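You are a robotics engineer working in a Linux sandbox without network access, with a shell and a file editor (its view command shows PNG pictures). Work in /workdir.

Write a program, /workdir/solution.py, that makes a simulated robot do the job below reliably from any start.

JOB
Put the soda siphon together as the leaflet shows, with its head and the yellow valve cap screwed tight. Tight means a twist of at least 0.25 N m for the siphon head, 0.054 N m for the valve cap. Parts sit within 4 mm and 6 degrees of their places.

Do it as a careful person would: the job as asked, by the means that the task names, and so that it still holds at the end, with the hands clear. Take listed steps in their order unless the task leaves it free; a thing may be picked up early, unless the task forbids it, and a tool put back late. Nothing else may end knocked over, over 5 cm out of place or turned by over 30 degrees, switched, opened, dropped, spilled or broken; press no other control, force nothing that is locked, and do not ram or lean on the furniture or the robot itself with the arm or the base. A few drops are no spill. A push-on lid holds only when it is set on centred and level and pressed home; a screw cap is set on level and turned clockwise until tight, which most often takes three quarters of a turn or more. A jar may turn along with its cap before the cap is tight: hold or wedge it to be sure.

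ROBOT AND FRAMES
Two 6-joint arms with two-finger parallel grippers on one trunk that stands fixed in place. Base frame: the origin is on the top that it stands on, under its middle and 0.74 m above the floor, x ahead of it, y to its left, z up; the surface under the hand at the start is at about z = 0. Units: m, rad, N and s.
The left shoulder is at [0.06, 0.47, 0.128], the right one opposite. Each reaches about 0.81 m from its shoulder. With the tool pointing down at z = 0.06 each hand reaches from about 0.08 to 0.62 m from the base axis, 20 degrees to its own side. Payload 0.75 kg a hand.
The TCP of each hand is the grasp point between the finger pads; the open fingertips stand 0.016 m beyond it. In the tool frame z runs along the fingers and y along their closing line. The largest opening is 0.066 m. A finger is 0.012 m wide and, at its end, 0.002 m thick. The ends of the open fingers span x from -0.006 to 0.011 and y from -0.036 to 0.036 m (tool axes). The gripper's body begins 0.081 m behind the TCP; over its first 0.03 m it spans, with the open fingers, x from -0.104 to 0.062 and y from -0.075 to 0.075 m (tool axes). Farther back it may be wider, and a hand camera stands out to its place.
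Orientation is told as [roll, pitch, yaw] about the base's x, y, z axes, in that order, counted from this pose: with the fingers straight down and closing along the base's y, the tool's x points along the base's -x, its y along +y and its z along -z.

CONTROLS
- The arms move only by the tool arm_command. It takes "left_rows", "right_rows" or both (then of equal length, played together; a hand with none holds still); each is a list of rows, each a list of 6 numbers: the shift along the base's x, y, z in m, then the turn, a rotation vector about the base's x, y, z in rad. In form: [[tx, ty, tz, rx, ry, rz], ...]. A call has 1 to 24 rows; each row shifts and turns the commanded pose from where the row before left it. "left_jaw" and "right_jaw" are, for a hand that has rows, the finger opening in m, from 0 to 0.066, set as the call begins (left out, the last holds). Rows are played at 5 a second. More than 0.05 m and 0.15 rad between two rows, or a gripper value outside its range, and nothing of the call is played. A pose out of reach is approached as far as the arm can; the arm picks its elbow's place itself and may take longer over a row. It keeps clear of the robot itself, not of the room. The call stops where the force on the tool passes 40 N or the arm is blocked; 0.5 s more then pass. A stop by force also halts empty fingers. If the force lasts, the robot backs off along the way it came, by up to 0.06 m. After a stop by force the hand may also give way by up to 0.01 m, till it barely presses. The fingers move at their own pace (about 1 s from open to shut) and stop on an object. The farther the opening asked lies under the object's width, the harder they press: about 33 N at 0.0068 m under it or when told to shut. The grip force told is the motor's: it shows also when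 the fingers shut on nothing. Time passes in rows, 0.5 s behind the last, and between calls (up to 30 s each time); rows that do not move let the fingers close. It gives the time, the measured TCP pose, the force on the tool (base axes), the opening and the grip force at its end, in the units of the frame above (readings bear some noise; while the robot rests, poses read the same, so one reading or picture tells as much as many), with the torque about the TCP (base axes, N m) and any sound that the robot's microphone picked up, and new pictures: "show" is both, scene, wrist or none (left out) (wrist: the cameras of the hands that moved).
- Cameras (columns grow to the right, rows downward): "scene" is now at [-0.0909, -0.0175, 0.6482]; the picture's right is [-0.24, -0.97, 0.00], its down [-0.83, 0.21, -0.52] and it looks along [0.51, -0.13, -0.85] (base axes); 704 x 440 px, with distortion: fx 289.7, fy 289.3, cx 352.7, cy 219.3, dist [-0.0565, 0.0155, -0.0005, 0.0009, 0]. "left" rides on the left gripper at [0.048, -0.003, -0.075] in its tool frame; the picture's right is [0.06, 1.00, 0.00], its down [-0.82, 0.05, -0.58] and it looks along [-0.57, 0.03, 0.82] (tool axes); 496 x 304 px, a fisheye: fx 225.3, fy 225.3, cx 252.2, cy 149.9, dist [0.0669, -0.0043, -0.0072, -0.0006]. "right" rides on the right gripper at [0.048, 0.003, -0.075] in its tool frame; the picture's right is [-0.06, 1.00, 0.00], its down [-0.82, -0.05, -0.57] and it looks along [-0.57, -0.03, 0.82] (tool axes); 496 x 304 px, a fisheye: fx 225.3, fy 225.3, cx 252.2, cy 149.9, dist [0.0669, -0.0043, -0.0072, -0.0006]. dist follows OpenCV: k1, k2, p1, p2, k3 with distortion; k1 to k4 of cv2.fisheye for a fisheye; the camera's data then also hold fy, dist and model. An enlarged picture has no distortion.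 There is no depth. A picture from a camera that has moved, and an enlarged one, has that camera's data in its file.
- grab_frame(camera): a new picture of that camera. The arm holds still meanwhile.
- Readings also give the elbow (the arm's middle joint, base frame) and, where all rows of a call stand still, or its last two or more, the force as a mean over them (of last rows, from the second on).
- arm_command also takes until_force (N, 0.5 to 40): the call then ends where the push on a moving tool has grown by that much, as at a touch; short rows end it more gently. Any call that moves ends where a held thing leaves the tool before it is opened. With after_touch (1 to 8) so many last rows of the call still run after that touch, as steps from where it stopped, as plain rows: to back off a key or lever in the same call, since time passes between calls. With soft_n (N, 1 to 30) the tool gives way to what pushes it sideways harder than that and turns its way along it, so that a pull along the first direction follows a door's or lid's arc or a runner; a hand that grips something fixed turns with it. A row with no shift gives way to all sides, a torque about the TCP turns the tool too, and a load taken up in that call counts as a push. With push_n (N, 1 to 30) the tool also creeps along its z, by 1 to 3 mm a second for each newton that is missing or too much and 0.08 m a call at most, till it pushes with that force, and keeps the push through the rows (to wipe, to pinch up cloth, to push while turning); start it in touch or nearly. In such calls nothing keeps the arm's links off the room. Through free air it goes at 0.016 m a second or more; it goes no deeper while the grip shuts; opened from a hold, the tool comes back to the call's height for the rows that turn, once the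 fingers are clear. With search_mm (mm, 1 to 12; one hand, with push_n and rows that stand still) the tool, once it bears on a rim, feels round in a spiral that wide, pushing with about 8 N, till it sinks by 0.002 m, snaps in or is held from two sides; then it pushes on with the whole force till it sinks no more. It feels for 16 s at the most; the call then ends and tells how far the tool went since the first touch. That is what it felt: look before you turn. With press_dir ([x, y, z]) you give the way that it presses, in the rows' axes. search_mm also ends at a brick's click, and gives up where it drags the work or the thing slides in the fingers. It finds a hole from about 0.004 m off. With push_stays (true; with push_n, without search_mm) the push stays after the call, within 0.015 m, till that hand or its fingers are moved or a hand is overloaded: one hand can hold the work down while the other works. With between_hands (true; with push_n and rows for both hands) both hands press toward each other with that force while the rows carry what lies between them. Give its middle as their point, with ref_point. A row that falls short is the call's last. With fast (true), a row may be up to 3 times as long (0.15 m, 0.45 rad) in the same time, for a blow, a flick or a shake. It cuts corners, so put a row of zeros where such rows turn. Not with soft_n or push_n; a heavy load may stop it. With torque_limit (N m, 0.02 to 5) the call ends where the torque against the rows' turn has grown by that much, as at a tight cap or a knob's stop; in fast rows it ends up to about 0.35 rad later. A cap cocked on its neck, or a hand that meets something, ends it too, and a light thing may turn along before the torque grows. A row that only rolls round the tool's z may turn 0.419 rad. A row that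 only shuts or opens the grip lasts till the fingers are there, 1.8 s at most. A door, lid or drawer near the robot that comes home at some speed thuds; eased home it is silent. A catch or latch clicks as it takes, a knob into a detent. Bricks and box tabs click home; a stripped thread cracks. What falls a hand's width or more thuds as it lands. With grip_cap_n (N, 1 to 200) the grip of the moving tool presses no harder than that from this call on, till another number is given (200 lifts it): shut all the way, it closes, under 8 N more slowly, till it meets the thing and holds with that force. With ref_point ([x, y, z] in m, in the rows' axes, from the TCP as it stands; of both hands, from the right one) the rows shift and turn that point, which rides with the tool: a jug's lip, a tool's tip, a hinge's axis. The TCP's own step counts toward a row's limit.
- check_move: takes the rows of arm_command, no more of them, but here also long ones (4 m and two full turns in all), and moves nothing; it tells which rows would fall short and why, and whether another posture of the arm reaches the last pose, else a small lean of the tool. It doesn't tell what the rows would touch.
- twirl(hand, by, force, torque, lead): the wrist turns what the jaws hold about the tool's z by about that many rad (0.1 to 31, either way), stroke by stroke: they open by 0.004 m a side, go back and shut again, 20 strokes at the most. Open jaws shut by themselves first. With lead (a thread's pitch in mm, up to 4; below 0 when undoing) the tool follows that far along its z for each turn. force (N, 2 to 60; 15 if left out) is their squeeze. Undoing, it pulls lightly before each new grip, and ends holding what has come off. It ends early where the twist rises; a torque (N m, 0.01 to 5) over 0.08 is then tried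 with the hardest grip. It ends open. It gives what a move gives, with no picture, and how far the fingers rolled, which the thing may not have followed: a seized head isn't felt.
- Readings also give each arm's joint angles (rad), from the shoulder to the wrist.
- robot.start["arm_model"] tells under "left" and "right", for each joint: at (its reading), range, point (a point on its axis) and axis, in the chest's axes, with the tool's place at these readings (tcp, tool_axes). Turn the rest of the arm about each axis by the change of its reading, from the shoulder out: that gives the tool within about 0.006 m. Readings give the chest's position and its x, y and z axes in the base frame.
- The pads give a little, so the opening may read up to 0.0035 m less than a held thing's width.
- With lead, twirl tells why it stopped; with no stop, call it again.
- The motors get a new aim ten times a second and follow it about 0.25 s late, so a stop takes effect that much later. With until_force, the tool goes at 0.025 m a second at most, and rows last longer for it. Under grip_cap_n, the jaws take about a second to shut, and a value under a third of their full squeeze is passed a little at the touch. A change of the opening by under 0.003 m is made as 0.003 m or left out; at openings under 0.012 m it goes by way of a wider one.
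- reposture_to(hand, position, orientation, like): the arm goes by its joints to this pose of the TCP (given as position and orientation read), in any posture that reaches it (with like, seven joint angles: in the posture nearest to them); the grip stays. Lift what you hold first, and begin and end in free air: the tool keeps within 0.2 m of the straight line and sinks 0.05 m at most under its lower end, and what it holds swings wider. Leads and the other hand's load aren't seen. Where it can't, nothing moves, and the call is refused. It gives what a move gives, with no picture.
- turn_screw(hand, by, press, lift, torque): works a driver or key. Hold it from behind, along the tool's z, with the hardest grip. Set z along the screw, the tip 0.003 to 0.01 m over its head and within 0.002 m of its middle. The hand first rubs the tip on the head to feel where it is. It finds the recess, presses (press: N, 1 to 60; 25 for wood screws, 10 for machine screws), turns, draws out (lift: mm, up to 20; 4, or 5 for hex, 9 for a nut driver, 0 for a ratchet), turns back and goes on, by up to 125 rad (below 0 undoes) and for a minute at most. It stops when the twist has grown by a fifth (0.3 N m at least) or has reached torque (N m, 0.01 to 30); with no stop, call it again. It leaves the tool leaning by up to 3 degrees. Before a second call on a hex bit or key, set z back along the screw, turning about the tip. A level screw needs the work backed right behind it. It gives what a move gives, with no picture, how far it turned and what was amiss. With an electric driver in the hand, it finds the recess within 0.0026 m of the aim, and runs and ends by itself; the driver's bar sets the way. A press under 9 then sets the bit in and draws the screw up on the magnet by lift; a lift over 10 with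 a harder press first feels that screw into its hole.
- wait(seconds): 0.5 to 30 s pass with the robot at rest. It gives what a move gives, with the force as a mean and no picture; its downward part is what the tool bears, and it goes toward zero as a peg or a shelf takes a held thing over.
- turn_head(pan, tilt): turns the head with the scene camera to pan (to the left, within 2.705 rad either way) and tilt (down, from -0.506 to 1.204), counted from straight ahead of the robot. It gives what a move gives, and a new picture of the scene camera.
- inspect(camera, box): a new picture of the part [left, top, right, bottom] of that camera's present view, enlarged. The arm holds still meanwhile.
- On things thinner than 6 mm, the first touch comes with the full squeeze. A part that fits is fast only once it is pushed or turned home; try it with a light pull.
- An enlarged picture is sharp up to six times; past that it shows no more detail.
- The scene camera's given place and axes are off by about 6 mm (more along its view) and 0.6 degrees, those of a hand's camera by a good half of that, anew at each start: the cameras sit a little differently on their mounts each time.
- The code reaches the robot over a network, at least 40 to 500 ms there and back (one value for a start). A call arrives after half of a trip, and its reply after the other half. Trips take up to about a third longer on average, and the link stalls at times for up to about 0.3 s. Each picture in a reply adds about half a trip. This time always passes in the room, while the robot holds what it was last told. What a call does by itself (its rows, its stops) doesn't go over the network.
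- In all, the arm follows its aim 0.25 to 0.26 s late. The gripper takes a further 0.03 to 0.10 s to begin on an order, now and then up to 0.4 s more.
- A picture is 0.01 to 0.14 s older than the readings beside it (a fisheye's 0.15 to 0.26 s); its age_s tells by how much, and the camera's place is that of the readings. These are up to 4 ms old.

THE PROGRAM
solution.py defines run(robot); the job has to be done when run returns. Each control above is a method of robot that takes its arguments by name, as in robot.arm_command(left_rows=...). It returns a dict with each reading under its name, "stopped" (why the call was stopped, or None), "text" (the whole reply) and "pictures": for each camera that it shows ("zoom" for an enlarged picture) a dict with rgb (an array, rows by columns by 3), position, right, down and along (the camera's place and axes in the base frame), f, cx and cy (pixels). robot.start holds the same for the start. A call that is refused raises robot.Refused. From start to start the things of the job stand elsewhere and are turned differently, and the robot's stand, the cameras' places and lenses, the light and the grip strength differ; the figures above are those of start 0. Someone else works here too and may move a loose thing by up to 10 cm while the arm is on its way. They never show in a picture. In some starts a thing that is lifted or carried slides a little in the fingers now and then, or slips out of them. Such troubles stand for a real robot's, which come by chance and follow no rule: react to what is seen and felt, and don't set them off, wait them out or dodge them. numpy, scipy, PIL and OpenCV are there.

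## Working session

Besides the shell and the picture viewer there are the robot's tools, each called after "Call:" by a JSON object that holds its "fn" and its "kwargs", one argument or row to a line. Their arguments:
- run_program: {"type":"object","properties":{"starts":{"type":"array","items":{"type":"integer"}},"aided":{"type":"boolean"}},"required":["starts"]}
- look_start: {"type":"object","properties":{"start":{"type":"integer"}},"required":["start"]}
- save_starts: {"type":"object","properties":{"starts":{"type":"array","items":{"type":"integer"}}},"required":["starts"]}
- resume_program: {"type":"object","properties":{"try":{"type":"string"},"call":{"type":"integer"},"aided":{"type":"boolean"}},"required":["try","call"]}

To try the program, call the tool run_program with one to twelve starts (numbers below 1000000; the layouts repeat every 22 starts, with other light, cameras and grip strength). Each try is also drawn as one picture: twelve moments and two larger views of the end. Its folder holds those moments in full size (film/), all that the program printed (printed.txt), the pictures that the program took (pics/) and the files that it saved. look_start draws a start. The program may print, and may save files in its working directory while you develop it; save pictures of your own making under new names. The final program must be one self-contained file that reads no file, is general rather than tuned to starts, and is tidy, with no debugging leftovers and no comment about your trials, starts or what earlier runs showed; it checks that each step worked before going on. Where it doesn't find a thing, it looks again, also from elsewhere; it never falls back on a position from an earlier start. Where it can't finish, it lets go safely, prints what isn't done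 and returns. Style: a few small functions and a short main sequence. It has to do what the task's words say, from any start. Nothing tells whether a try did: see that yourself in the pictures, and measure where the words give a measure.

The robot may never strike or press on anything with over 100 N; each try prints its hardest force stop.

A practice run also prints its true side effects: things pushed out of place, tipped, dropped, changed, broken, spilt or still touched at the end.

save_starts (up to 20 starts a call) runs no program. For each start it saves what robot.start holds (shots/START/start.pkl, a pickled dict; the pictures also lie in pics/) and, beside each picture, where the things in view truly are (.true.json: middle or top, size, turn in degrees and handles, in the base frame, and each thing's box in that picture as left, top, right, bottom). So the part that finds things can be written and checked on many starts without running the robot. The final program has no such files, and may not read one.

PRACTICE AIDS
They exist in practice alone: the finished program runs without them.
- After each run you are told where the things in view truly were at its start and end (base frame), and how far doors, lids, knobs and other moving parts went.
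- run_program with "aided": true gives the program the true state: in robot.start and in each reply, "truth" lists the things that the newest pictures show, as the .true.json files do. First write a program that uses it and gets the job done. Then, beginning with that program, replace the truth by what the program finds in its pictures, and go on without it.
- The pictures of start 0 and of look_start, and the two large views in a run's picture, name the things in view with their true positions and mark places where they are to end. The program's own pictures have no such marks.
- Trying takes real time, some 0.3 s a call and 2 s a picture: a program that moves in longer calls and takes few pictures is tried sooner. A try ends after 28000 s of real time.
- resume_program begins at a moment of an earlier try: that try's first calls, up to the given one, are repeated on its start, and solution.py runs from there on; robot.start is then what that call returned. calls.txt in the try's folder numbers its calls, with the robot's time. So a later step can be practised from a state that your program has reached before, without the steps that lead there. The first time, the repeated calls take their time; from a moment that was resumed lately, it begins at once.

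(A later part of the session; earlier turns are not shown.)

```bash
cd /workdir; cp -r src src_021; for k in 23 24 26 29 30 43; do echo "== $k"; grep "SETBACK\|!!\|seated\|pull\|checkpoint" runs/021_start$k/log.txt | grep -v "torque grew" | cut -c1-230; done
```

```text
== 23
[ 14   25s   21w   1c] ==== checkpoint neck sleeve call 14
[126  145s  180w  23c] seated [ 0.31  0.06 -0.19] [-0.   -0.01 -0.  ]
[126  145s  180w  23c] ==== checkpoint sealing ring call 126
[208  263s  316w  37c] seated [ 0.17  0.54 -0.11] [-0. -0. -0.]
[208  263s  316w  37c] ==== checkpoint riser tube call 208
[338  411s  532w  52c] seated [ 1.31 -0.89  0.13] [ 0.02 -0.02 -0.  ]
[338  411s  532w  52c] ==== checkpoint siphon head call 338
[481  601s  804w  81c] ==== checkpoint held call 481
[571  798s 1366w  82c] pull q6 -0.411 [0, 0, 0.07, 0.22, 0.2, 0.22, 0.4, 0.39, 0.44, 0.47, 0.41, 0.45, 0.47, 0.09, 0.09, 0.13, 0.18, 0.21, 0.23, 0.48, 0.46, 0.53, 0.63]
[580  810s 1389w  86c] seated [-0.15  0.01  0.43] [ 0. -0.  0.]
[580  810s 1389w  86c] ==== checkpoint valve cap call 580
[691  963s 1566w 102c] ==== checkpoint held call 691
[729 1088s 1899w 103c] pull q6 -0.123 [0, 0, 0.07, 0.09, 0.17, 0.2, 0.15, 0.11, 0.18, 0.18]
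[738 1098s 1919w 108c] seated [-1.02 -0.75  1.44] [-0.05  0.03 -0.  ]
== 24
[ 14   29s   24w   1c] ==== checkpoint neck sleeve call 14
[116  142s  179w  16c] seated [-0.23 -0.28 -0.1 ] [-0.   -0.01 -0.  ]
[116  142s  179w  16c] ==== checkpoint sealing ring call 116
[194  257s  319w  30c] seated [-0.82 -0.47  0.2 ] [ 0. -0. -0.]
[194  257s  319w  30c] ==== checkpoint riser tube call 194
[329  424s  614w  59c] seated [-0.48 -0.78  0.06] [ 0.01  0.   -0.  ]
[329  424s  614w  59c] ==== checkpoint siphon head call 329
[369  509s  722w  67c] SETBACK the siphon head is not where it was seen
[370  513s  729w  67c]    !! arm_command None ['heard: thud']
[470  706s  944w 116c] SETBACK the siphon head is nowhere to be seen
[567  873s 1132w 165c] SETBACK the siphon head is nowhere to be seen
[664 1037s 1312w 212c] SETBACK the siphon head is nowhere to be seen
[761 1200s 1484w 258c] SETBACK the siphon head is nowhere to be seen
== 26
[ 15   31s   25w   1c] ==== checkpoint neck sleeve call 15
[132  158s  185w  15c] seated [-0.69  0.24  0.18] [ 0.01 -0.01 -0.  ]
[132  158s  185w  15c] ==== checkpoint sealing ring call 132
[223  281s  329w  26c] seated [-0.73  0.21  0.23] [ 0. -0.  0.]
[223  281s  329w  26c] ==== checkpoint riser tube call 223
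[275  358s  389w  28c]    !! arm_command stopped in row 16 (left hand): the force on the tool passed its limit at 44 N (the readings are from after the stop) (hand on the other arm); the commanded pose is now the measured one ['st
[275  358s  389w  28c] SETBACK the left arm was stopped (stopped in row 16 (left hand): the force on the tool passed its limit at 44 N (the readings are from after the stop) (hand on the other arm); the commanded pose is now the m
[276  359s  390w  28c]    !! arm_command None ['stops so far: 1, the hardest at 44 N']
[277  360s  390w  28c]    !! arm_command None ['stops so far: 1, the hardest at 44 N']
[278  361s  391w  28c]    !! arm_command None ['stops so far: 1, the hardest at 44 N']
[279  364s  394w  28c]    !! arm_command None ['stops so far: 1, the hardest at 44 N']
[280  369s  399w  28c]    !! arm_command None ['stops so far: 1, the hardest at 44 N']
[281  374s  404w  28c]    !! arm_command None ['stops so far: 1, the hardest at 44 N']
[282  379s  410w  29c]    !! arm_command None ['stops so far: 1, the hardest at 44 N']
[283  384s  415w  29c]    !! arm_command None ['stops so far: 1, the hardest at 44 N']
[283  384s  415w  29c] SETBACK the right arm does not reach its place
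[284  385s  416w  29c]    !! arm_command None ['stops so far: 1, the hardest at 44 N']
[285  386s  417w  29c]    !! arm_command None ['stops so far: 1, the hardest at 44 N']
[286  387s  418w  29c]    !! arm_command None ['stops so far: 1, the hardest at 44 N']
[287  388s  419w  29c]    !! arm_command None ['stops so far: 1, the hardest at 44 N']
[288  388s  420w  29c]    !! arm_command None ['stops so far: 1, the hardest at 44 N']
[289  389s  421w  29c]    !! arm_command None ['stops so far: 1, the hardest at 44 N']
[290  392s  424w  29c]    !! arm_command None ['stops so far: 1, the hardest at 44 N']
[291  393s  425w  29c]    !! wait None ['stops so far: 1, the hardest at 44 N']
[293  395s  428w  29c]    !! wait None ['stops so far: 1, the hardest at 44 N']
[295  396s  430w  29c]    !! wait None ['stops so far: 1, the hardest at 44 N']
[297  398s  433w  29c]    !! arm_command None ['stops so far: 1, the hardest at 44 N']
[298  403s  440w  30c]    !! arm_command None ['stops so far: 1, the hardest at 44 N']
[299  407s  445w  30c]    !! arm_command None ['stops so far: 1, the hardest at 44 N']
[300  408s  446w  30c]    !! wait None ['stops so far: 1, the hardest at 44 N']
[302  414s  454w  30c]    !! arm_command None ['stops so far: 1, the hardest at 44 N']
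[303  418s  458w  30c]    !! arm_command None ['stops so far: 1, the hardest at 44 N']
[304  419s  459w  30c]    !! wait None ['stops so far: 1, the hardest at 44 N']
[306  421s  463w  31c]    !! wait None ['stops so far: 1, the hardest at 44 N']
[309  425s  469w  32c]    !! arm_command None ['stops so far: 1, the hardest at 44 N']
[310  426s  470w  32c]    !! wait None ['stops so far: 1, the hardest at 44 N']
[313  428s  476w  33c]    !! arm_command None ['stops so far: 1, the hardest at 44 N']
[314  429s  477w  33c]    !! arm_command None ['stops so far: 1, the hardest at 44 N']
[315  431s  478w  33c]    !! wait None ['stops so far: 1, the hardest at 44 N']
[318  433s  483w  34c]    !! arm_command None ['stops so far: 1, the hardest at 44 N']
[319  434s  483w  34c]    !! arm_command None ['stops so far: 1, the hardest at 44 N']
[320  435s  485w  34c]    !! arm_command None ['stops so far: 1, the hardest at 44 N']
[321  436s  486w  34c]    !! arm_command None ['stops so far: 1, the hardest at 44 N']
[322  437s  487w  34c]    !! arm_command None ['stops so far: 1, the hardest at 44 N']
[323  437s  489w  34c]    !! arm_command None ['stops so far: 1, the hardest at 44 N']
[324  438s  490w  34c]    !! arm_command None ['stops so far: 1, the hardest at 44 N']
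[325  439s  491w  34c]    !! arm_command None ['stops so far: 1, the hardest at 44 N']
[326  440s  493w  34c]    !! wait None ['stops so far: 1, the hardest at 44 N']
[329  443s  498w  36c]    !! arm_command None ['stops so far: 1, the hardest at 44 N']
[330  444s  499w  36c]    !! arm_command None ['stops so far: 1, the hardest at 44 N']
[331  444s  502w  36c]    !! arm_command None ['stops so far: 1, the hardest at 44 N']
[332  445s  504w  36c]    !! arm_command None ['stops so far: 1, the hardest at 44 N']
[333  446s  505w  36c]    !! arm_command None ['stops so far: 1, the hardest at 44 N']
[334  447s  506w  36c]    !! arm_command None ['stops so far: 1, the hardest at 44 N']
[335  448s  507w  36c]    !! arm_command None ['stops so far: 1, the hardest at 44 N']
[336  449s  508w  36c]    !! arm_command None ['stops so far: 1, the hardest at 44 N']
[337  450s  510w  36c]    !! arm_command None ['stops so far: 1, the hardest at 44 N']
[338  451s  513w  36c]    !! arm_command None ['stops so far: 1, the hardest at 44 N']
[339  452s  514w  36c]    !! arm_command None ['stops so far: 1, the hardest at 44 N']
[340  453s  515w  36c]    !! wait None ['stops so far: 1, the hardest at 44 N']
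[343  455s  521w  37c]    !! arm_command None ['stops so far: 1, the hardest at 44 N']
[344  456s  523w  37c]    !! arm_command None ['stops so far: 1, the hardest at 44 N']
[345  457s  524w  37c]    !! arm_command None ['stops so far: 1, the hardest at 44 N']
[346  458s  527w  37c]    !! arm_command None ['stops so far: 1, the hardest at 44 N']
[347  459s  529w  37c]    !! arm_command None ['stops so far: 1, the hardest at 44 N']
[348  460s  532w  37c]    !! arm_command None ['stops so far: 1, the hardest at 44 N']
[349  460s  534w  37c]    !! arm_command None ['stops so far: 1, the hardest at 44 N']
[350  461s  535w  37c]    !! arm_command None ['stops so far: 1, the hardest at 44 N']
[351  462s  536w  37c]    !! arm_command None ['stops so far: 1, the hardest at 44 N']
[352  463s  537w  37c]    !! arm_command None ['stops so far: 1, the hardest at 44 N']
[353  464s  538w  37c]    !! arm_command None ['stops so far: 1, the hardest at 44 N']
[354  465s  540w  37c]    !! wait None ['stops so far: 1, the hardest at 44 N']
[358  470s  552w  41c]    !! arm_command None ['stops so far: 1, the hardest at 44 N']
[359  471s  553w  41c]    !! arm_command None ['stops so far: 1, the hardest at 44 N']
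[360  472s  554w  41c]    !! arm_command None ['stops so far: 1, the hardest at 44 N']
[361  473s  555w  41c]    !! arm_command None ['stops so far: 1, the hardest at 44 N']
[362  474s  556w  41c]    !! arm_command None ['stops so far: 1, the hardest at 44 N']
[363  475s  557w  41c]    !! arm_command None ['stops so far: 1, the hardest at 44 N']
[364  476s  559w  41c]    !! arm_command None ['stops so far: 1, the hardest at 44 N']
[365  476s  562w  41c]    !! arm_command None ['stops so far: 1, the hardest at 44 N']
[366  477s  563w  41c]    !! arm_command None ['stops so far: 1, the hardest at 44 N']
[367  478s  565w  41c]    !! wait None ['stops so far: 1, the hardest at 44 N']
[371  484s  590w  45c]    !! arm_command None ['stops so far: 1, the hardest at 44 N']
[372  488s  593w  45c]    !! arm_command None ['stops so far: 1, the hardest at 44 N']
[373  489s  594w  45c]    !! wait None ['stops so far: 1, the hardest at 44 N']
[376  489s  599w  47c] seated [-0.09  0.23  0.05] [0.01 0.01 0.  ]
[376  489s  599w  47c] ==== checkpoint siphon head call 376
[377  497s  603w  47c]    !! arm_command None ['stops so far: 1, the hardest at 44 N']
[378  501s  606w  47c]    !! arm_command None ['stops so far: 1, the hardest at 44 N']
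[379  503s  607w  47c]    !! arm_command None ['stops so far: 1, the hardest at 44 N']
[380  509s  611w  47c]    !! arm_command None ['stops so far: 1, the hardest at 44 N']
[381  512s  614w  47c]    !! arm_command None ['stops so far: 1, the hardest at 44 N']
[382  513s  615w  47c]    !! wait None ['stops so far: 1, the hardest at 44 N']
[384  518s  622w  48c]    !! arm_command None ['stops so far: 1, the hardest at 44 N']
[385  519s  625w  48c]    !! wait None ['stops so far: 1, the hardest at 44 N']
[387  522s  631w  49c]    !! arm_command None ['stops so far: 1, the hardest at 44 N']
[388  522s  634w  49c]    !! arm_command stopped in row 1 (right hand): the force on the tool passed its limit at 40 N (the readings are from after the stop); the commanded pose is now the measured one ['stops so far: 2, the harde
[388  522s  634w  49c] SETBACK the right arm was stopped (stopped in row 1 (right hand): the force on the tool passed its limit at 40 N (the readings are from after the stop); the commanded pose is now the measured one)
[389  524s  637w  49c]    !! arm_command None ['stops so far: 2, the hardest at 44 N']
[390  527s  642w  49c]    !! arm_command None ['stops so far: 2, the hardest at 44 N']
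[391  533s  646w  49c]    !! arm_command None ['stops so far: 2, the hardest at 44 N']
[392  537s  649w  49c]    !! arm_command None ['stops so far: 2, the hardest at 44 N']
[393  538s  649w  49c]    !! wait None ['stops so far: 2, the hardest at 44 N']
[395  540s  652w  50c]    !! wait None ['stops so far: 2, the hardest at 44 N']
[397  542s  654w  50c]    !! wait None ['stops so far: 2, the hardest at 44 N']
[399  543s  656w  51c]    !! arm_command None ['stops so far: 2, the hardest at 44 N']
[400  549s  660w  51c]    !! arm_command None ['stops so far: 2, the hardest at 44 N']
[401  553s  663w  51c]    !! arm_command None ['stops so far: 2, the hardest at 44 N']
[402  555s  664w  51c]    !! wait None ['stops so far: 2, the hardest at 44 N']
[404  559s  670w  52c]    !! arm_command None ['stops so far: 2, the hardest at 44 N']
[405  560s  673w  52c]    !! wait None ['stops so far: 2, the hardest at 44 N']
[407  562s  679w  53c]    !! arm_command None ['stops so far: 2, the hardest at 44 N']
[408  563s  681w  53c]    !! arm_command None ['stops so far: 2, the hardest at 44 N']
[409  564s  684w  53c]    !! arm_command None ['stops so far: 2, the hardest at 44 N']
[410  565s  686w  53c]    !! arm_command None ['stops so far: 2, the hardest at 44 N']
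[411  566s  689w  53c]    !! arm_command None ['stops so far: 2, the hardest at 44 N']
[412  567s  691w  53c]    !! arm_command None ['stops so far: 2, the hardest at 44 N']
[413  568s  695w  53c]    !! arm_command None ['stops so far: 2, the hardest at 44 N']
[414  569s  697w  53c]    !! arm_command None ['stops so far: 2, the hardest at 44 N']
[415  570s  700w  53c]    !! arm_command None ['stops so far: 2, the hardest at 44 N']
[416  570s  703w  53c]    !! arm_command None ['stops so far: 2, the hardest at 44 N']
[417  571s  705w  53c]    !! arm_command None ['stops so far: 2, the hardest at 44 N']
[418  572s  708w  53c]    !! arm_command None ['stops so far: 2, the hardest at 44 N']
[419  573s  710w  53c]    !! arm_command None ['stops so far: 2, the hardest at 44 N']
[420  574s  712w  53c]    !! arm_command None ['stops so far: 2, the hardest at 44 N']
[421  575s  714w  53c]    !! arm_command None ['stops so far: 2, the hardest at 44 N']
[422  576s  716w  53c]    !! arm_command None ['stops so far: 2, the hardest at 44 N']
[423  577s  718w  53c]    !! arm_command None ['stops so far: 2, the hardest at 44 N']
[424  578s  720w  53c]    !! arm_command None ['stops so far: 2, the hardest at 44 N']
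[425  579s  723w  53c]    !! wait None ['stops so far: 2, the hardest at 44 N']
[427  582s  734w  54c]    !! arm_command None ['stops so far: 2, the hardest at 44 N']
[428  583s  737w  54c]    !! arm_command None ['stops so far: 2, the hardest at 44 N']
[429  584s  740w  54c]    !! arm_command None ['stops so far: 2, the hardest at 44 N']
[430  585s  742w  54c]    !! arm_command None ['stops so far: 2, the hardest at 44 N']
[431  586s  745w  54c]    !! arm_command None ['stops so far: 2, the hardest at 44 N']
[432  587s  747w  54c]    !! wait None ['stops so far: 2, the hardest at 44 N']
[434  594s  762w  55c]    !! arm_command None ['stops so far: 2, the hardest at 44 N']
[435  598s  767w  55c]    !! arm_command None ['stops so far: 2, the hardest at 44 N']
[436  600s  769w  55c]    !! arm_command None ['stops so far: 2, the hardest at 44 N']
[437  605s  776w  55c]    !! arm_command None ['stops so far: 2, the hardest at 44 N']
[438  610s  783w  55c]    !! arm_command None ['stops so far: 2, the hardest at 44 N']
[439  612s  784w  55c]    !! wait None ['stops so far: 2, the hardest at 44 N']
[441  615s  789w  55c]    !! arm_command None ['stops so far: 2, the hardest at 44 N']
[442  616s  790w  55c]    !! wait None ['stops so far: 2, the hardest at 44 N']
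[444  618s  792w  56c]    !! arm_command None ['stops so far: 2, the hardest at 44 N']
[445  619s  794w  56c]    !! arm_command None ['stops so far: 2, the hardest at 44 N']
[446  620s  795w  56c]    !! arm_command None ['stops so far: 2, the hardest at 44 N']
[447  620s  796w  56c]    !! arm_command None ['stops so far: 2, the hardest at 44 N']
[448  621s  797w  56c]    !! arm_command None ['stops so far: 2, the hardest at 44 N']
< truncated lines 181-718 >
...ops so far: 1, the hardest at 46 N']
[557  899s 1428w 144c]    !! arm_command None ['stops so far: 1, the hardest at 46 N']
[558  902s 1434w 144c]    !! arm_command None ['stops so far: 1, the hardest at 46 N']
[559  907s 1451w 144c]    !! arm_command None ['stops so far: 1, the hardest at 46 N']
[560  913s 1468w 144c]    !! arm_command None ['stops so far: 1, the hardest at 46 N']
[562  918s 1483w 144c]    !! arm_command None ['stops so far: 1, the hardest at 46 N']
[563  919s 1486w 144c]    !! arm_command None ['stops so far: 1, the hardest at 46 N']
[564  920s 1488w 144c]    !! arm_command None ['stops so far: 1, the hardest at 46 N']
[565  921s 1490w 144c]    !! arm_command None ['stops so far: 1, the hardest at 46 N']
[566  922s 1492w 144c]    !! arm_command None ['stops so far: 1, the hardest at 46 N']
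[567  923s 1495w 144c]    !! arm_command None ['stops so far: 1, the hardest at 46 N']
[567  923s 1495w 144c] pull q6 2.412 [0, 0, 0.15, 0.39, 0.47, 0.44, 0.52, 0.62]
[569  926s 1499w 144c]    !! arm_command None ['stops so far: 1, the hardest at 46 N']
[570  929s 1506w 144c]    !! arm_command None ['stops so far: 1, the hardest at 46 N']
[571  931s 1508w 144c]    !! arm_command None ['stops so far: 1, the hardest at 46 N']
[572  935s 1510w 144c]    !! arm_command None ['stops so far: 1, the hardest at 46 N']
[573  936s 1510w 144c]    !! wait None ['stops so far: 1, the hardest at 46 N']
[576  936s 1516w 148c] seated [ 0.04 -0.1   0.63] [-0.    0.01 -0.  ]
[576  936s 1516w 148c] ==== checkpoint valve cap call 576
[577  947s 1520w 149c]    !! arm_command None ['stops so far: 1, the hardest at 46 N']
[578  951s 1522w 149c]    !! arm_command None ['stops so far: 1, the hardest at 46 N']
[579  953s 1523w 149c]    !! arm_command None ['stops so far: 1, the hardest at 46 N']
[580  958s 1526w 149c]    !! arm_command None ['stops so far: 1, the hardest at 46 N']
[581  964s 1528w 149c]    !! arm_command None ['stops so far: 1, the hardest at 46 N']
[582  969s 1531w 149c]    !! arm_command None ['stops so far: 1, the hardest at 46 N']
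[583  974s 1533w 149c]    !! arm_command None ['stops so far: 1, the hardest at 46 N']
[584  975s 1534w 149c]    !! wait None ['stops so far: 1, the hardest at 46 N']
[586  978s 1536w 149c]    !! arm_command None ['stops so far: 1, the hardest at 46 N']
[587  980s 1537w 149c]    !! wait None ['stops so far: 1, the hardest at 46 N']
[589  981s 1538w 149c]    !! arm_command None ['stops so far: 1, the hardest at 46 N']
[590  982s 1538w 149c]    !! arm_command None ['stops so far: 1, the hardest at 46 N']
[591  983s 1539w 149c]    !! arm_command None ['stops so far: 1, the hardest at 46 N']
[592  984s 1539w 149c]    !! arm_command None ['stops so far: 1, the hardest at 46 N']
[593  984s 1539w 149c]    !! arm_command None ['stops so far: 1, the hardest at 46 N']
[594  985s 1540w 149c]    !! arm_command None ['stops so far: 1, the hardest at 46 N']
[595  986s 1540w 149c]    !! arm_command None ['stops so far: 1, the hardest at 46 N']
[596  987s 1541w 149c]    !! arm_command None ['stops so far: 1, the hardest at 46 N']
[597  988s 1541w 149c]    !! arm_command None ['stops so far: 1, the hardest at 46 N']
[598  989s 1542w 149c]    !! wait None ['stops so far: 1, the hardest at 46 N']
[600  990s 1543w 149c]    !! arm_command None ['stops so far: 1, the hardest at 46 N']
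[601  991s 1543w 149c]    !! arm_command None ['stops so far: 1, the hardest at 46 N']
[602  994s 1545w 149c]    !! arm_command None ['stops so far: 1, the hardest at 46 N']
[603  995s 1545w 149c]    !! arm_command None ['stops so far: 1, the hardest at 46 N']
[604  996s 1546w 149c]    !! arm_command None ['stops so far: 1, the hardest at 46 N']
[605  997s 1547w 149c]    !! arm_command None ['stops so far: 1, the hardest at 46 N']
[606  998s 1547w 149c]    !! wait None ['stops so far: 1, the hardest at 46 N']
[608  999s 1549w 149c]    !! arm_command None ['stops so far: 1, the hardest at 46 N']
[609 1005s 1553w 150c]    !! arm_command None ['stops so far: 1, the hardest at 46 N']
[610 1010s 1558w 150c]    !! arm_command None ['stops so far: 1, the hardest at 46 N']
[611 1011s 1559w 150c]    !! arm_command None ['stops so far: 1, the hardest at 46 N']
[612 1013s 1560w 150c]    !! wait None ['stops so far: 1, the hardest at 46 N']
[614 1019s 1566w 150c]    !! arm_command None ['stops so far: 1, the hardest at 46 N']
[615 1024s 1570w 150c]    !! arm_command None ['stops so far: 1, the hardest at 46 N']
[616 1025s 1571w 150c]    !! wait None ['stops so far: 1, the hardest at 46 N']
[618 1026s 1573w 150c]    !! wait None ['stops so far: 1, the hardest at 46 N']
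[622 1035s 1588w 156c]    !! arm_command None ['stops so far: 1, the hardest at 46 N']
[623 1036s 1589w 156c]    !! wait None ['stops so far: 1, the hardest at 46 N']
[627 1041s 1599w 160c]    !! arm_command None ['stops so far: 1, the hardest at 46 N']
[628 1042s 1600w 160c]    !! arm_command None ['stops so far: 1, the hardest at 46 N']
[629 1043s 1601w 160c]    !! wait None ['stops so far: 1, the hardest at 46 N']
[633 1048s 1610w 164c]    !! arm_command None ['stops so far: 1, the hardest at 46 N']
[634 1049s 1611w 164c]    !! arm_command None ['stops so far: 1, the hardest at 46 N']
[635 1050s 1613w 164c]    !! arm_command None ['stops so far: 1, the hardest at 46 N']
[636 1051s 1614w 164c]    !! arm_command None ['stops so far: 1, the hardest at 46 N']
[637 1052s 1616w 164c]    !! arm_command None ['stops so far: 1, the hardest at 46 N']
[638 1053s 1619w 164c]    !! arm_command None ['stops so far: 1, the hardest at 46 N']
[639 1054s 1621w 164c]    !! arm_command None ['stops so far: 1, the hardest at 46 N']
[640 1055s 1623w 164c]    !! wait None ['stops so far: 1, the hardest at 46 N']
[644 1059s 1636w 167c]    !! arm_command None ['stops so far: 1, the hardest at 46 N']
[645 1062s 1642w 167c]    !! arm_command None ['stops so far: 1, the hardest at 46 N']
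[646 1063s 1644w 167c]    !! wait None ['stops so far: 1, the hardest at 46 N']
[648 1066s 1652w 167c]    !! arm_command None ['stops so far: 1, the hardest at 46 N']
[649 1068s 1654w 167c]    !! wait None ['stops so far: 1, the hardest at 46 N']
[651 1069s 1658w 167c]    !! arm_command None ['stops so far: 1, the hardest at 46 N']
[652 1070s 1660w 167c]    !! arm_command None ['stops so far: 1, the hardest at 46 N']
[653 1071s 1662w 167c]    !! arm_command None ['stops so far: 1, the hardest at 46 N']
[654 1072s 1663w 167c]    !! arm_command None ['stops so far: 1, the hardest at 46 N']
[655 1072s 1665w 167c]    !! arm_command None ['stops so far: 1, the hardest at 46 N']
[656 1073s 1667w 167c]    !! arm_command None ['stops so far: 1, the hardest at 46 N']
[657 1074s 1668w 167c]    !! arm_command None ['stops so far: 1, the hardest at 46 N']
[658 1075s 1670w 167c]    !! arm_command None ['stops so far: 1, the hardest at 46 N']
[659 1076s 1673w 167c]    !! wait None ['stops so far: 1, the hardest at 46 N']
[661 1077s 1677w 167c]    !! arm_command None ['stops so far: 1, the hardest at 46 N']
[662 1078s 1678w 167c]    !! arm_command None ['stops so far: 1, the hardest at 46 N']
[663 1081s 1684w 167c]    !! arm_command None ['stops so far: 1, the hardest at 46 N']
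[663 1081s 1684w 167c] ==== checkpoint held call 663
[664 1086s 1699w 167c]    !! arm_command None ['stops so far: 1, the hardest at 46 N']
[665 1092s 1714w 167c]    !! arm_command None ['stops so far: 1, the hardest at 46 N']
[666 1097s 1729w 167c]    !! arm_command None ['stops so far: 1, the hardest at 46 N']
[668 1099s 1734w 167c]    !! arm_command None ['stops so far: 1, the hardest at 46 N']
[669 1104s 1746w 167c]    !! arm_command None ['stops so far: 1, the hardest at 46 N']
[670 1109s 1757w 167c]    !! arm_command None ['stops so far: 1, the hardest at 46 N']
[671 1110s 1758w 167c]    !! arm_command None ['stops so far: 1, the hardest at 46 N']
[672 1111s 1760w 167c]    !! arm_command None ['stops so far: 1, the hardest at 46 N']
[673 1112s 1762w 167c]    !! arm_command None ['stops so far: 1, the hardest at 46 N']
[674 1113s 1764w 167c]    !! arm_command None ['stops so far: 1, the hardest at 46 N']
[675 1114s 1766w 167c]    !! arm_command None ['stops so far: 1, the hardest at 46 N']
[676 1116s 1772w 167c]    !! arm_command None ['stops so far: 1, the hardest at 46 N']
[677 1124s 1796w 167c]    !! arm_command None ['stops so far: 1, the hardest at 46 N']
[678 1129s 1812w 167c]    !! arm_command None ['stops so far: 1, the hardest at 46 N']
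[679 1134s 1828w 167c]    !! arm_command None ['stops so far: 1, the hardest at 46 N']
[681 1136s 1832w 167c]    !! arm_command None ['stops so far: 1, the hardest at 46 N']
[682 1141s 1844w 167c]    !! arm_command None ['stops so far: 1, the hardest at 46 N']
[683 1146s 1855w 167c]    !! arm_command None ['stops so far: 1, the hardest at 46 N']
[684 1147s 1856w 167c]    !! arm_command None ['stops so far: 1, the hardest at 46 N']
[685 1148s 1858w 167c]    !! arm_command None ['stops so far: 1, the hardest at 46 N']
[686 1149s 1860w 167c]    !! arm_command None ['stops so far: 1, the hardest at 46 N']
[687 1150s 1862w 167c]    !! arm_command None ['stops so far: 1, the hardest at 46 N']
[688 1151s 1864w 167c]    !! arm_command None ['stops so far: 1, the hardest at 46 N']
[689 1152s 1866w 167c]    !! arm_command None ['stops so far: 1, the hardest at 46 N']
[690 1154s 1872w 167c]    !! arm_command None ['stops so far: 1, the hardest at 46 N']
[691 1161s 1894w 167c]    !! arm_command None ['stops so far: 1, the hardest at 46 N']
[692 1166s 1913w 167c]    !! arm_command None ['stops so far: 1, the hardest at 46 N']
[693 1171s 1931w 168c]    !! arm_command None ['stops so far: 1, the hardest at 46 N']
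[695 1173s 1935w 168c]    !! arm_command None ['stops so far: 1, the hardest at 46 N']
[696 1178s 1946w 168c]    !! arm_command None ['stops so far: 1, the hardest at 46 N']
[697 1183s 1956w 168c]    !! arm_command None ['stops so far: 1, the hardest at 46 N']
[698 1184s 1958w 168c]    !! arm_command None ['stops so far: 1, the hardest at 46 N']
[699 1185s 1960w 168c]    !! arm_command None ['stops so far: 1, the hardest at 46 N']
[700 1187s 1965w 168c]    !! arm_command None ['stops so far: 1, the hardest at 46 N']
[701 1193s 1981w 168c]    !! arm_command None ['stops so far: 1, the hardest at 46 N']
[703 1196s 1990w 168c]    !! arm_command None ['stops so far: 1, the hardest at 46 N']
[704 1197s 1992w 168c]    !! arm_command None ['stops so far: 1, the hardest at 46 N']
[705 1198s 1995w 168c]    !! arm_command None ['stops so far: 1, the hardest at 46 N']
[706 1199s 1997w 168c]    !! arm_command None ['stops so far: 1, the hardest at 46 N']
[707 1200s 2000w 168c]    !! arm_command None ['stops so far: 1, the hardest at 46 N']
[708 1202s 2003w 168c]    !! arm_command None ['stops so far: 1, the hardest at 46 N']
[709 1202s 2005w 168c]    !! arm_command None ['stops so far: 1, the hardest at 46 N']
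[710 1204s 2008w 168c]    !! arm_command None ['stops so far: 1, the hardest at 46 N']
[711 1205s 2010w 168c]    !! arm_command None ['stops so far: 1, the hardest at 46 N']
[712 1206s 2013w 168c]    !! arm_command None ['stops so far: 1, the hardest at 46 N']
[713 1207s 2016w 168c]    !! arm_command None ['stops so far: 1, the hardest at 46 N']
[714 1208s 2019w 168c]    !! arm_command None ['stops so far: 1, the hardest at 46 N']
[715 1209s 2022w 168c]    !! arm_command None ['stops so far: 1, the hardest at 46 N']
[716 1210s 2025w 168c]    !! arm_command None ['stops so far: 1, the hardest at 46 N']
[717 1211s 2028w 168c]    !! arm_command None ['stops so far: 1, the hardest at 46 N']
[718 1212s 2031w 168c]    !! arm_command None ['stops so far: 1, the hardest at 46 N']
[719 1213s 2034w 168c]    !! arm_command None ['stops so far: 1, the hardest at 46 N']
[720 1214s 2037w 168c]    !! arm_command None ['stops so far: 1, the hardest at 46 N']
[721 1215s 2039w 168c]    !! arm_command None ['stops so far: 1, the hardest at 46 N']
[722 1216s 2042w 168c]    !! arm_command None ['stops so far: 1, the hardest at 46 N']
[723 1217s 2044w 168c]    !! arm_command None ['stops so far: 1, the hardest at 46 N']
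[724 1218s 2047w 168c]    !! arm_command None ['stops so far: 1, the hardest at 46 N']
[725 1220s 2050w 168c]    !! arm_command None ['stops so far: 1, the hardest at 46 N']
[726 1221s 2052w 168c]    !! arm_command None ['stops so far: 1, the hardest at 46 N']
[726 1221s 2052w 168c] pull q6 -0.250 [0, 0, 0.0, 0.11, 0.14, 0.18, 0.15, 0.14, 0.19, 0.16, 0.18, 0.13, 0.16, 0.13, 0.16, 0.13, 0.11, 0.16, 0.17, 0.12, 0.15, 0.16, 0.1, 0.12, 0.16, 0.13]
[728 1227s 2070w 168c]    !! arm_command None ['stops so far: 1, the hardest at 46 N']
[729 1228s 2073w 168c]    !! arm_command None ['stops so far: 1, the hardest at 46 N']
[730 1229s 2076w 168c]    !! arm_command None ['stops so far: 1, the hardest at 46 N']
[731 1230s 2079w 168c]    !! arm_command None ['stops so far: 1, the hardest at 46 N']
[732 1231s 2081w 168c]    !! arm_command None ['stops so far: 1, the hardest at 46 N']
[732 1231s 2081w 168c] pull q6 1.058 [0, 0, 0.1, 0.15, 0.17, 0.18, 0.26]
[734 1233s 2087w 168c]    !! arm_command None ['stops so far: 1, the hardest at 46 N']
[735 1235s 2093w 168c]    !! arm_command None ['stops so far: 1, the hardest at 46 N']
[736 1237s 2095w 168c]    !! arm_command None ['stops so far: 1, the hardest at 46 N']
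[737 1241s 2097w 168c]    !! arm_command None ['stops so far: 1, the hardest at 46 N']
[738 1242s 2098w 168c]    !! wait None ['stops so far: 1, the hardest at 46 N']
[741 1242s 2106w 175c] seated [-0.04 -0.79  1.52] [ 0.01 -0.03 -0.  ]
[742 1255s 2112w 175c]    !! arm_command None ['stops so far: 1, the hardest at 46 N']
[743 1260s 2115w 175c]    !! arm_command None ['stops so far: 1, the hardest at 46 N']
[744 1266s 2118w 175c]    !! arm_command None ['stops so far: 1, the hardest at 46 N']
[745 1270s 2121w 175c]    !! arm_command None ['stops so far: 1, the hardest at 46 N']
== 43
[ 15   33s   26w   1c] ==== checkpoint neck sleeve call 15
[129  183s  214w  29c] seated [-0.48  0.42  0.08] [ 0.01 -0.01  0.  ]
[129  183s  214w  29c] ==== checkpoint sealing ring call 129
[211  322s  365w  45c] seated [-0.94  0.17  0.16] [ 0.01 -0.    0.  ]
[211  322s  365w  45c] ==== checkpoint riser tube call 211
[352  511s  651w  65c] seated [-1.53 -1.17  0.22] [0. 0. 0.]
[352  511s  651w  65c] ==== checkpoint siphon head call 352
[538  796s 1076w 105c] ==== checkpoint held call 538
[614  998s 1609w 105c] pull q6 -0.256 [0, 0, 0.06, 0.3, 0.4, 0.43, 0.46, 0.48, 0.58, 0.68]
[623 1011s 1633w 108c] seated [ 0.08 -0.12  0.64] [-0. -0. -0.]
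[623 1011s 1633w 108c] ==== checkpoint valve cap call 623
[636 1052s 1656w 109c] SETBACK the valve cap is not where it was seen
[732 1223s 1888w 129c] ==== checkpoint held call 732
[781 1392s 2316w 129c] pull q6 -0.115 [0, 0, 0.07, 0.06, 0.18, 0.15, 0.13, 0.09, 0.1, 0.18, 0.18]
[790 1404s 2340w 135c] seated [-0.42 -1.3   0.66] [-0.04  0.01 -0.  ]
```

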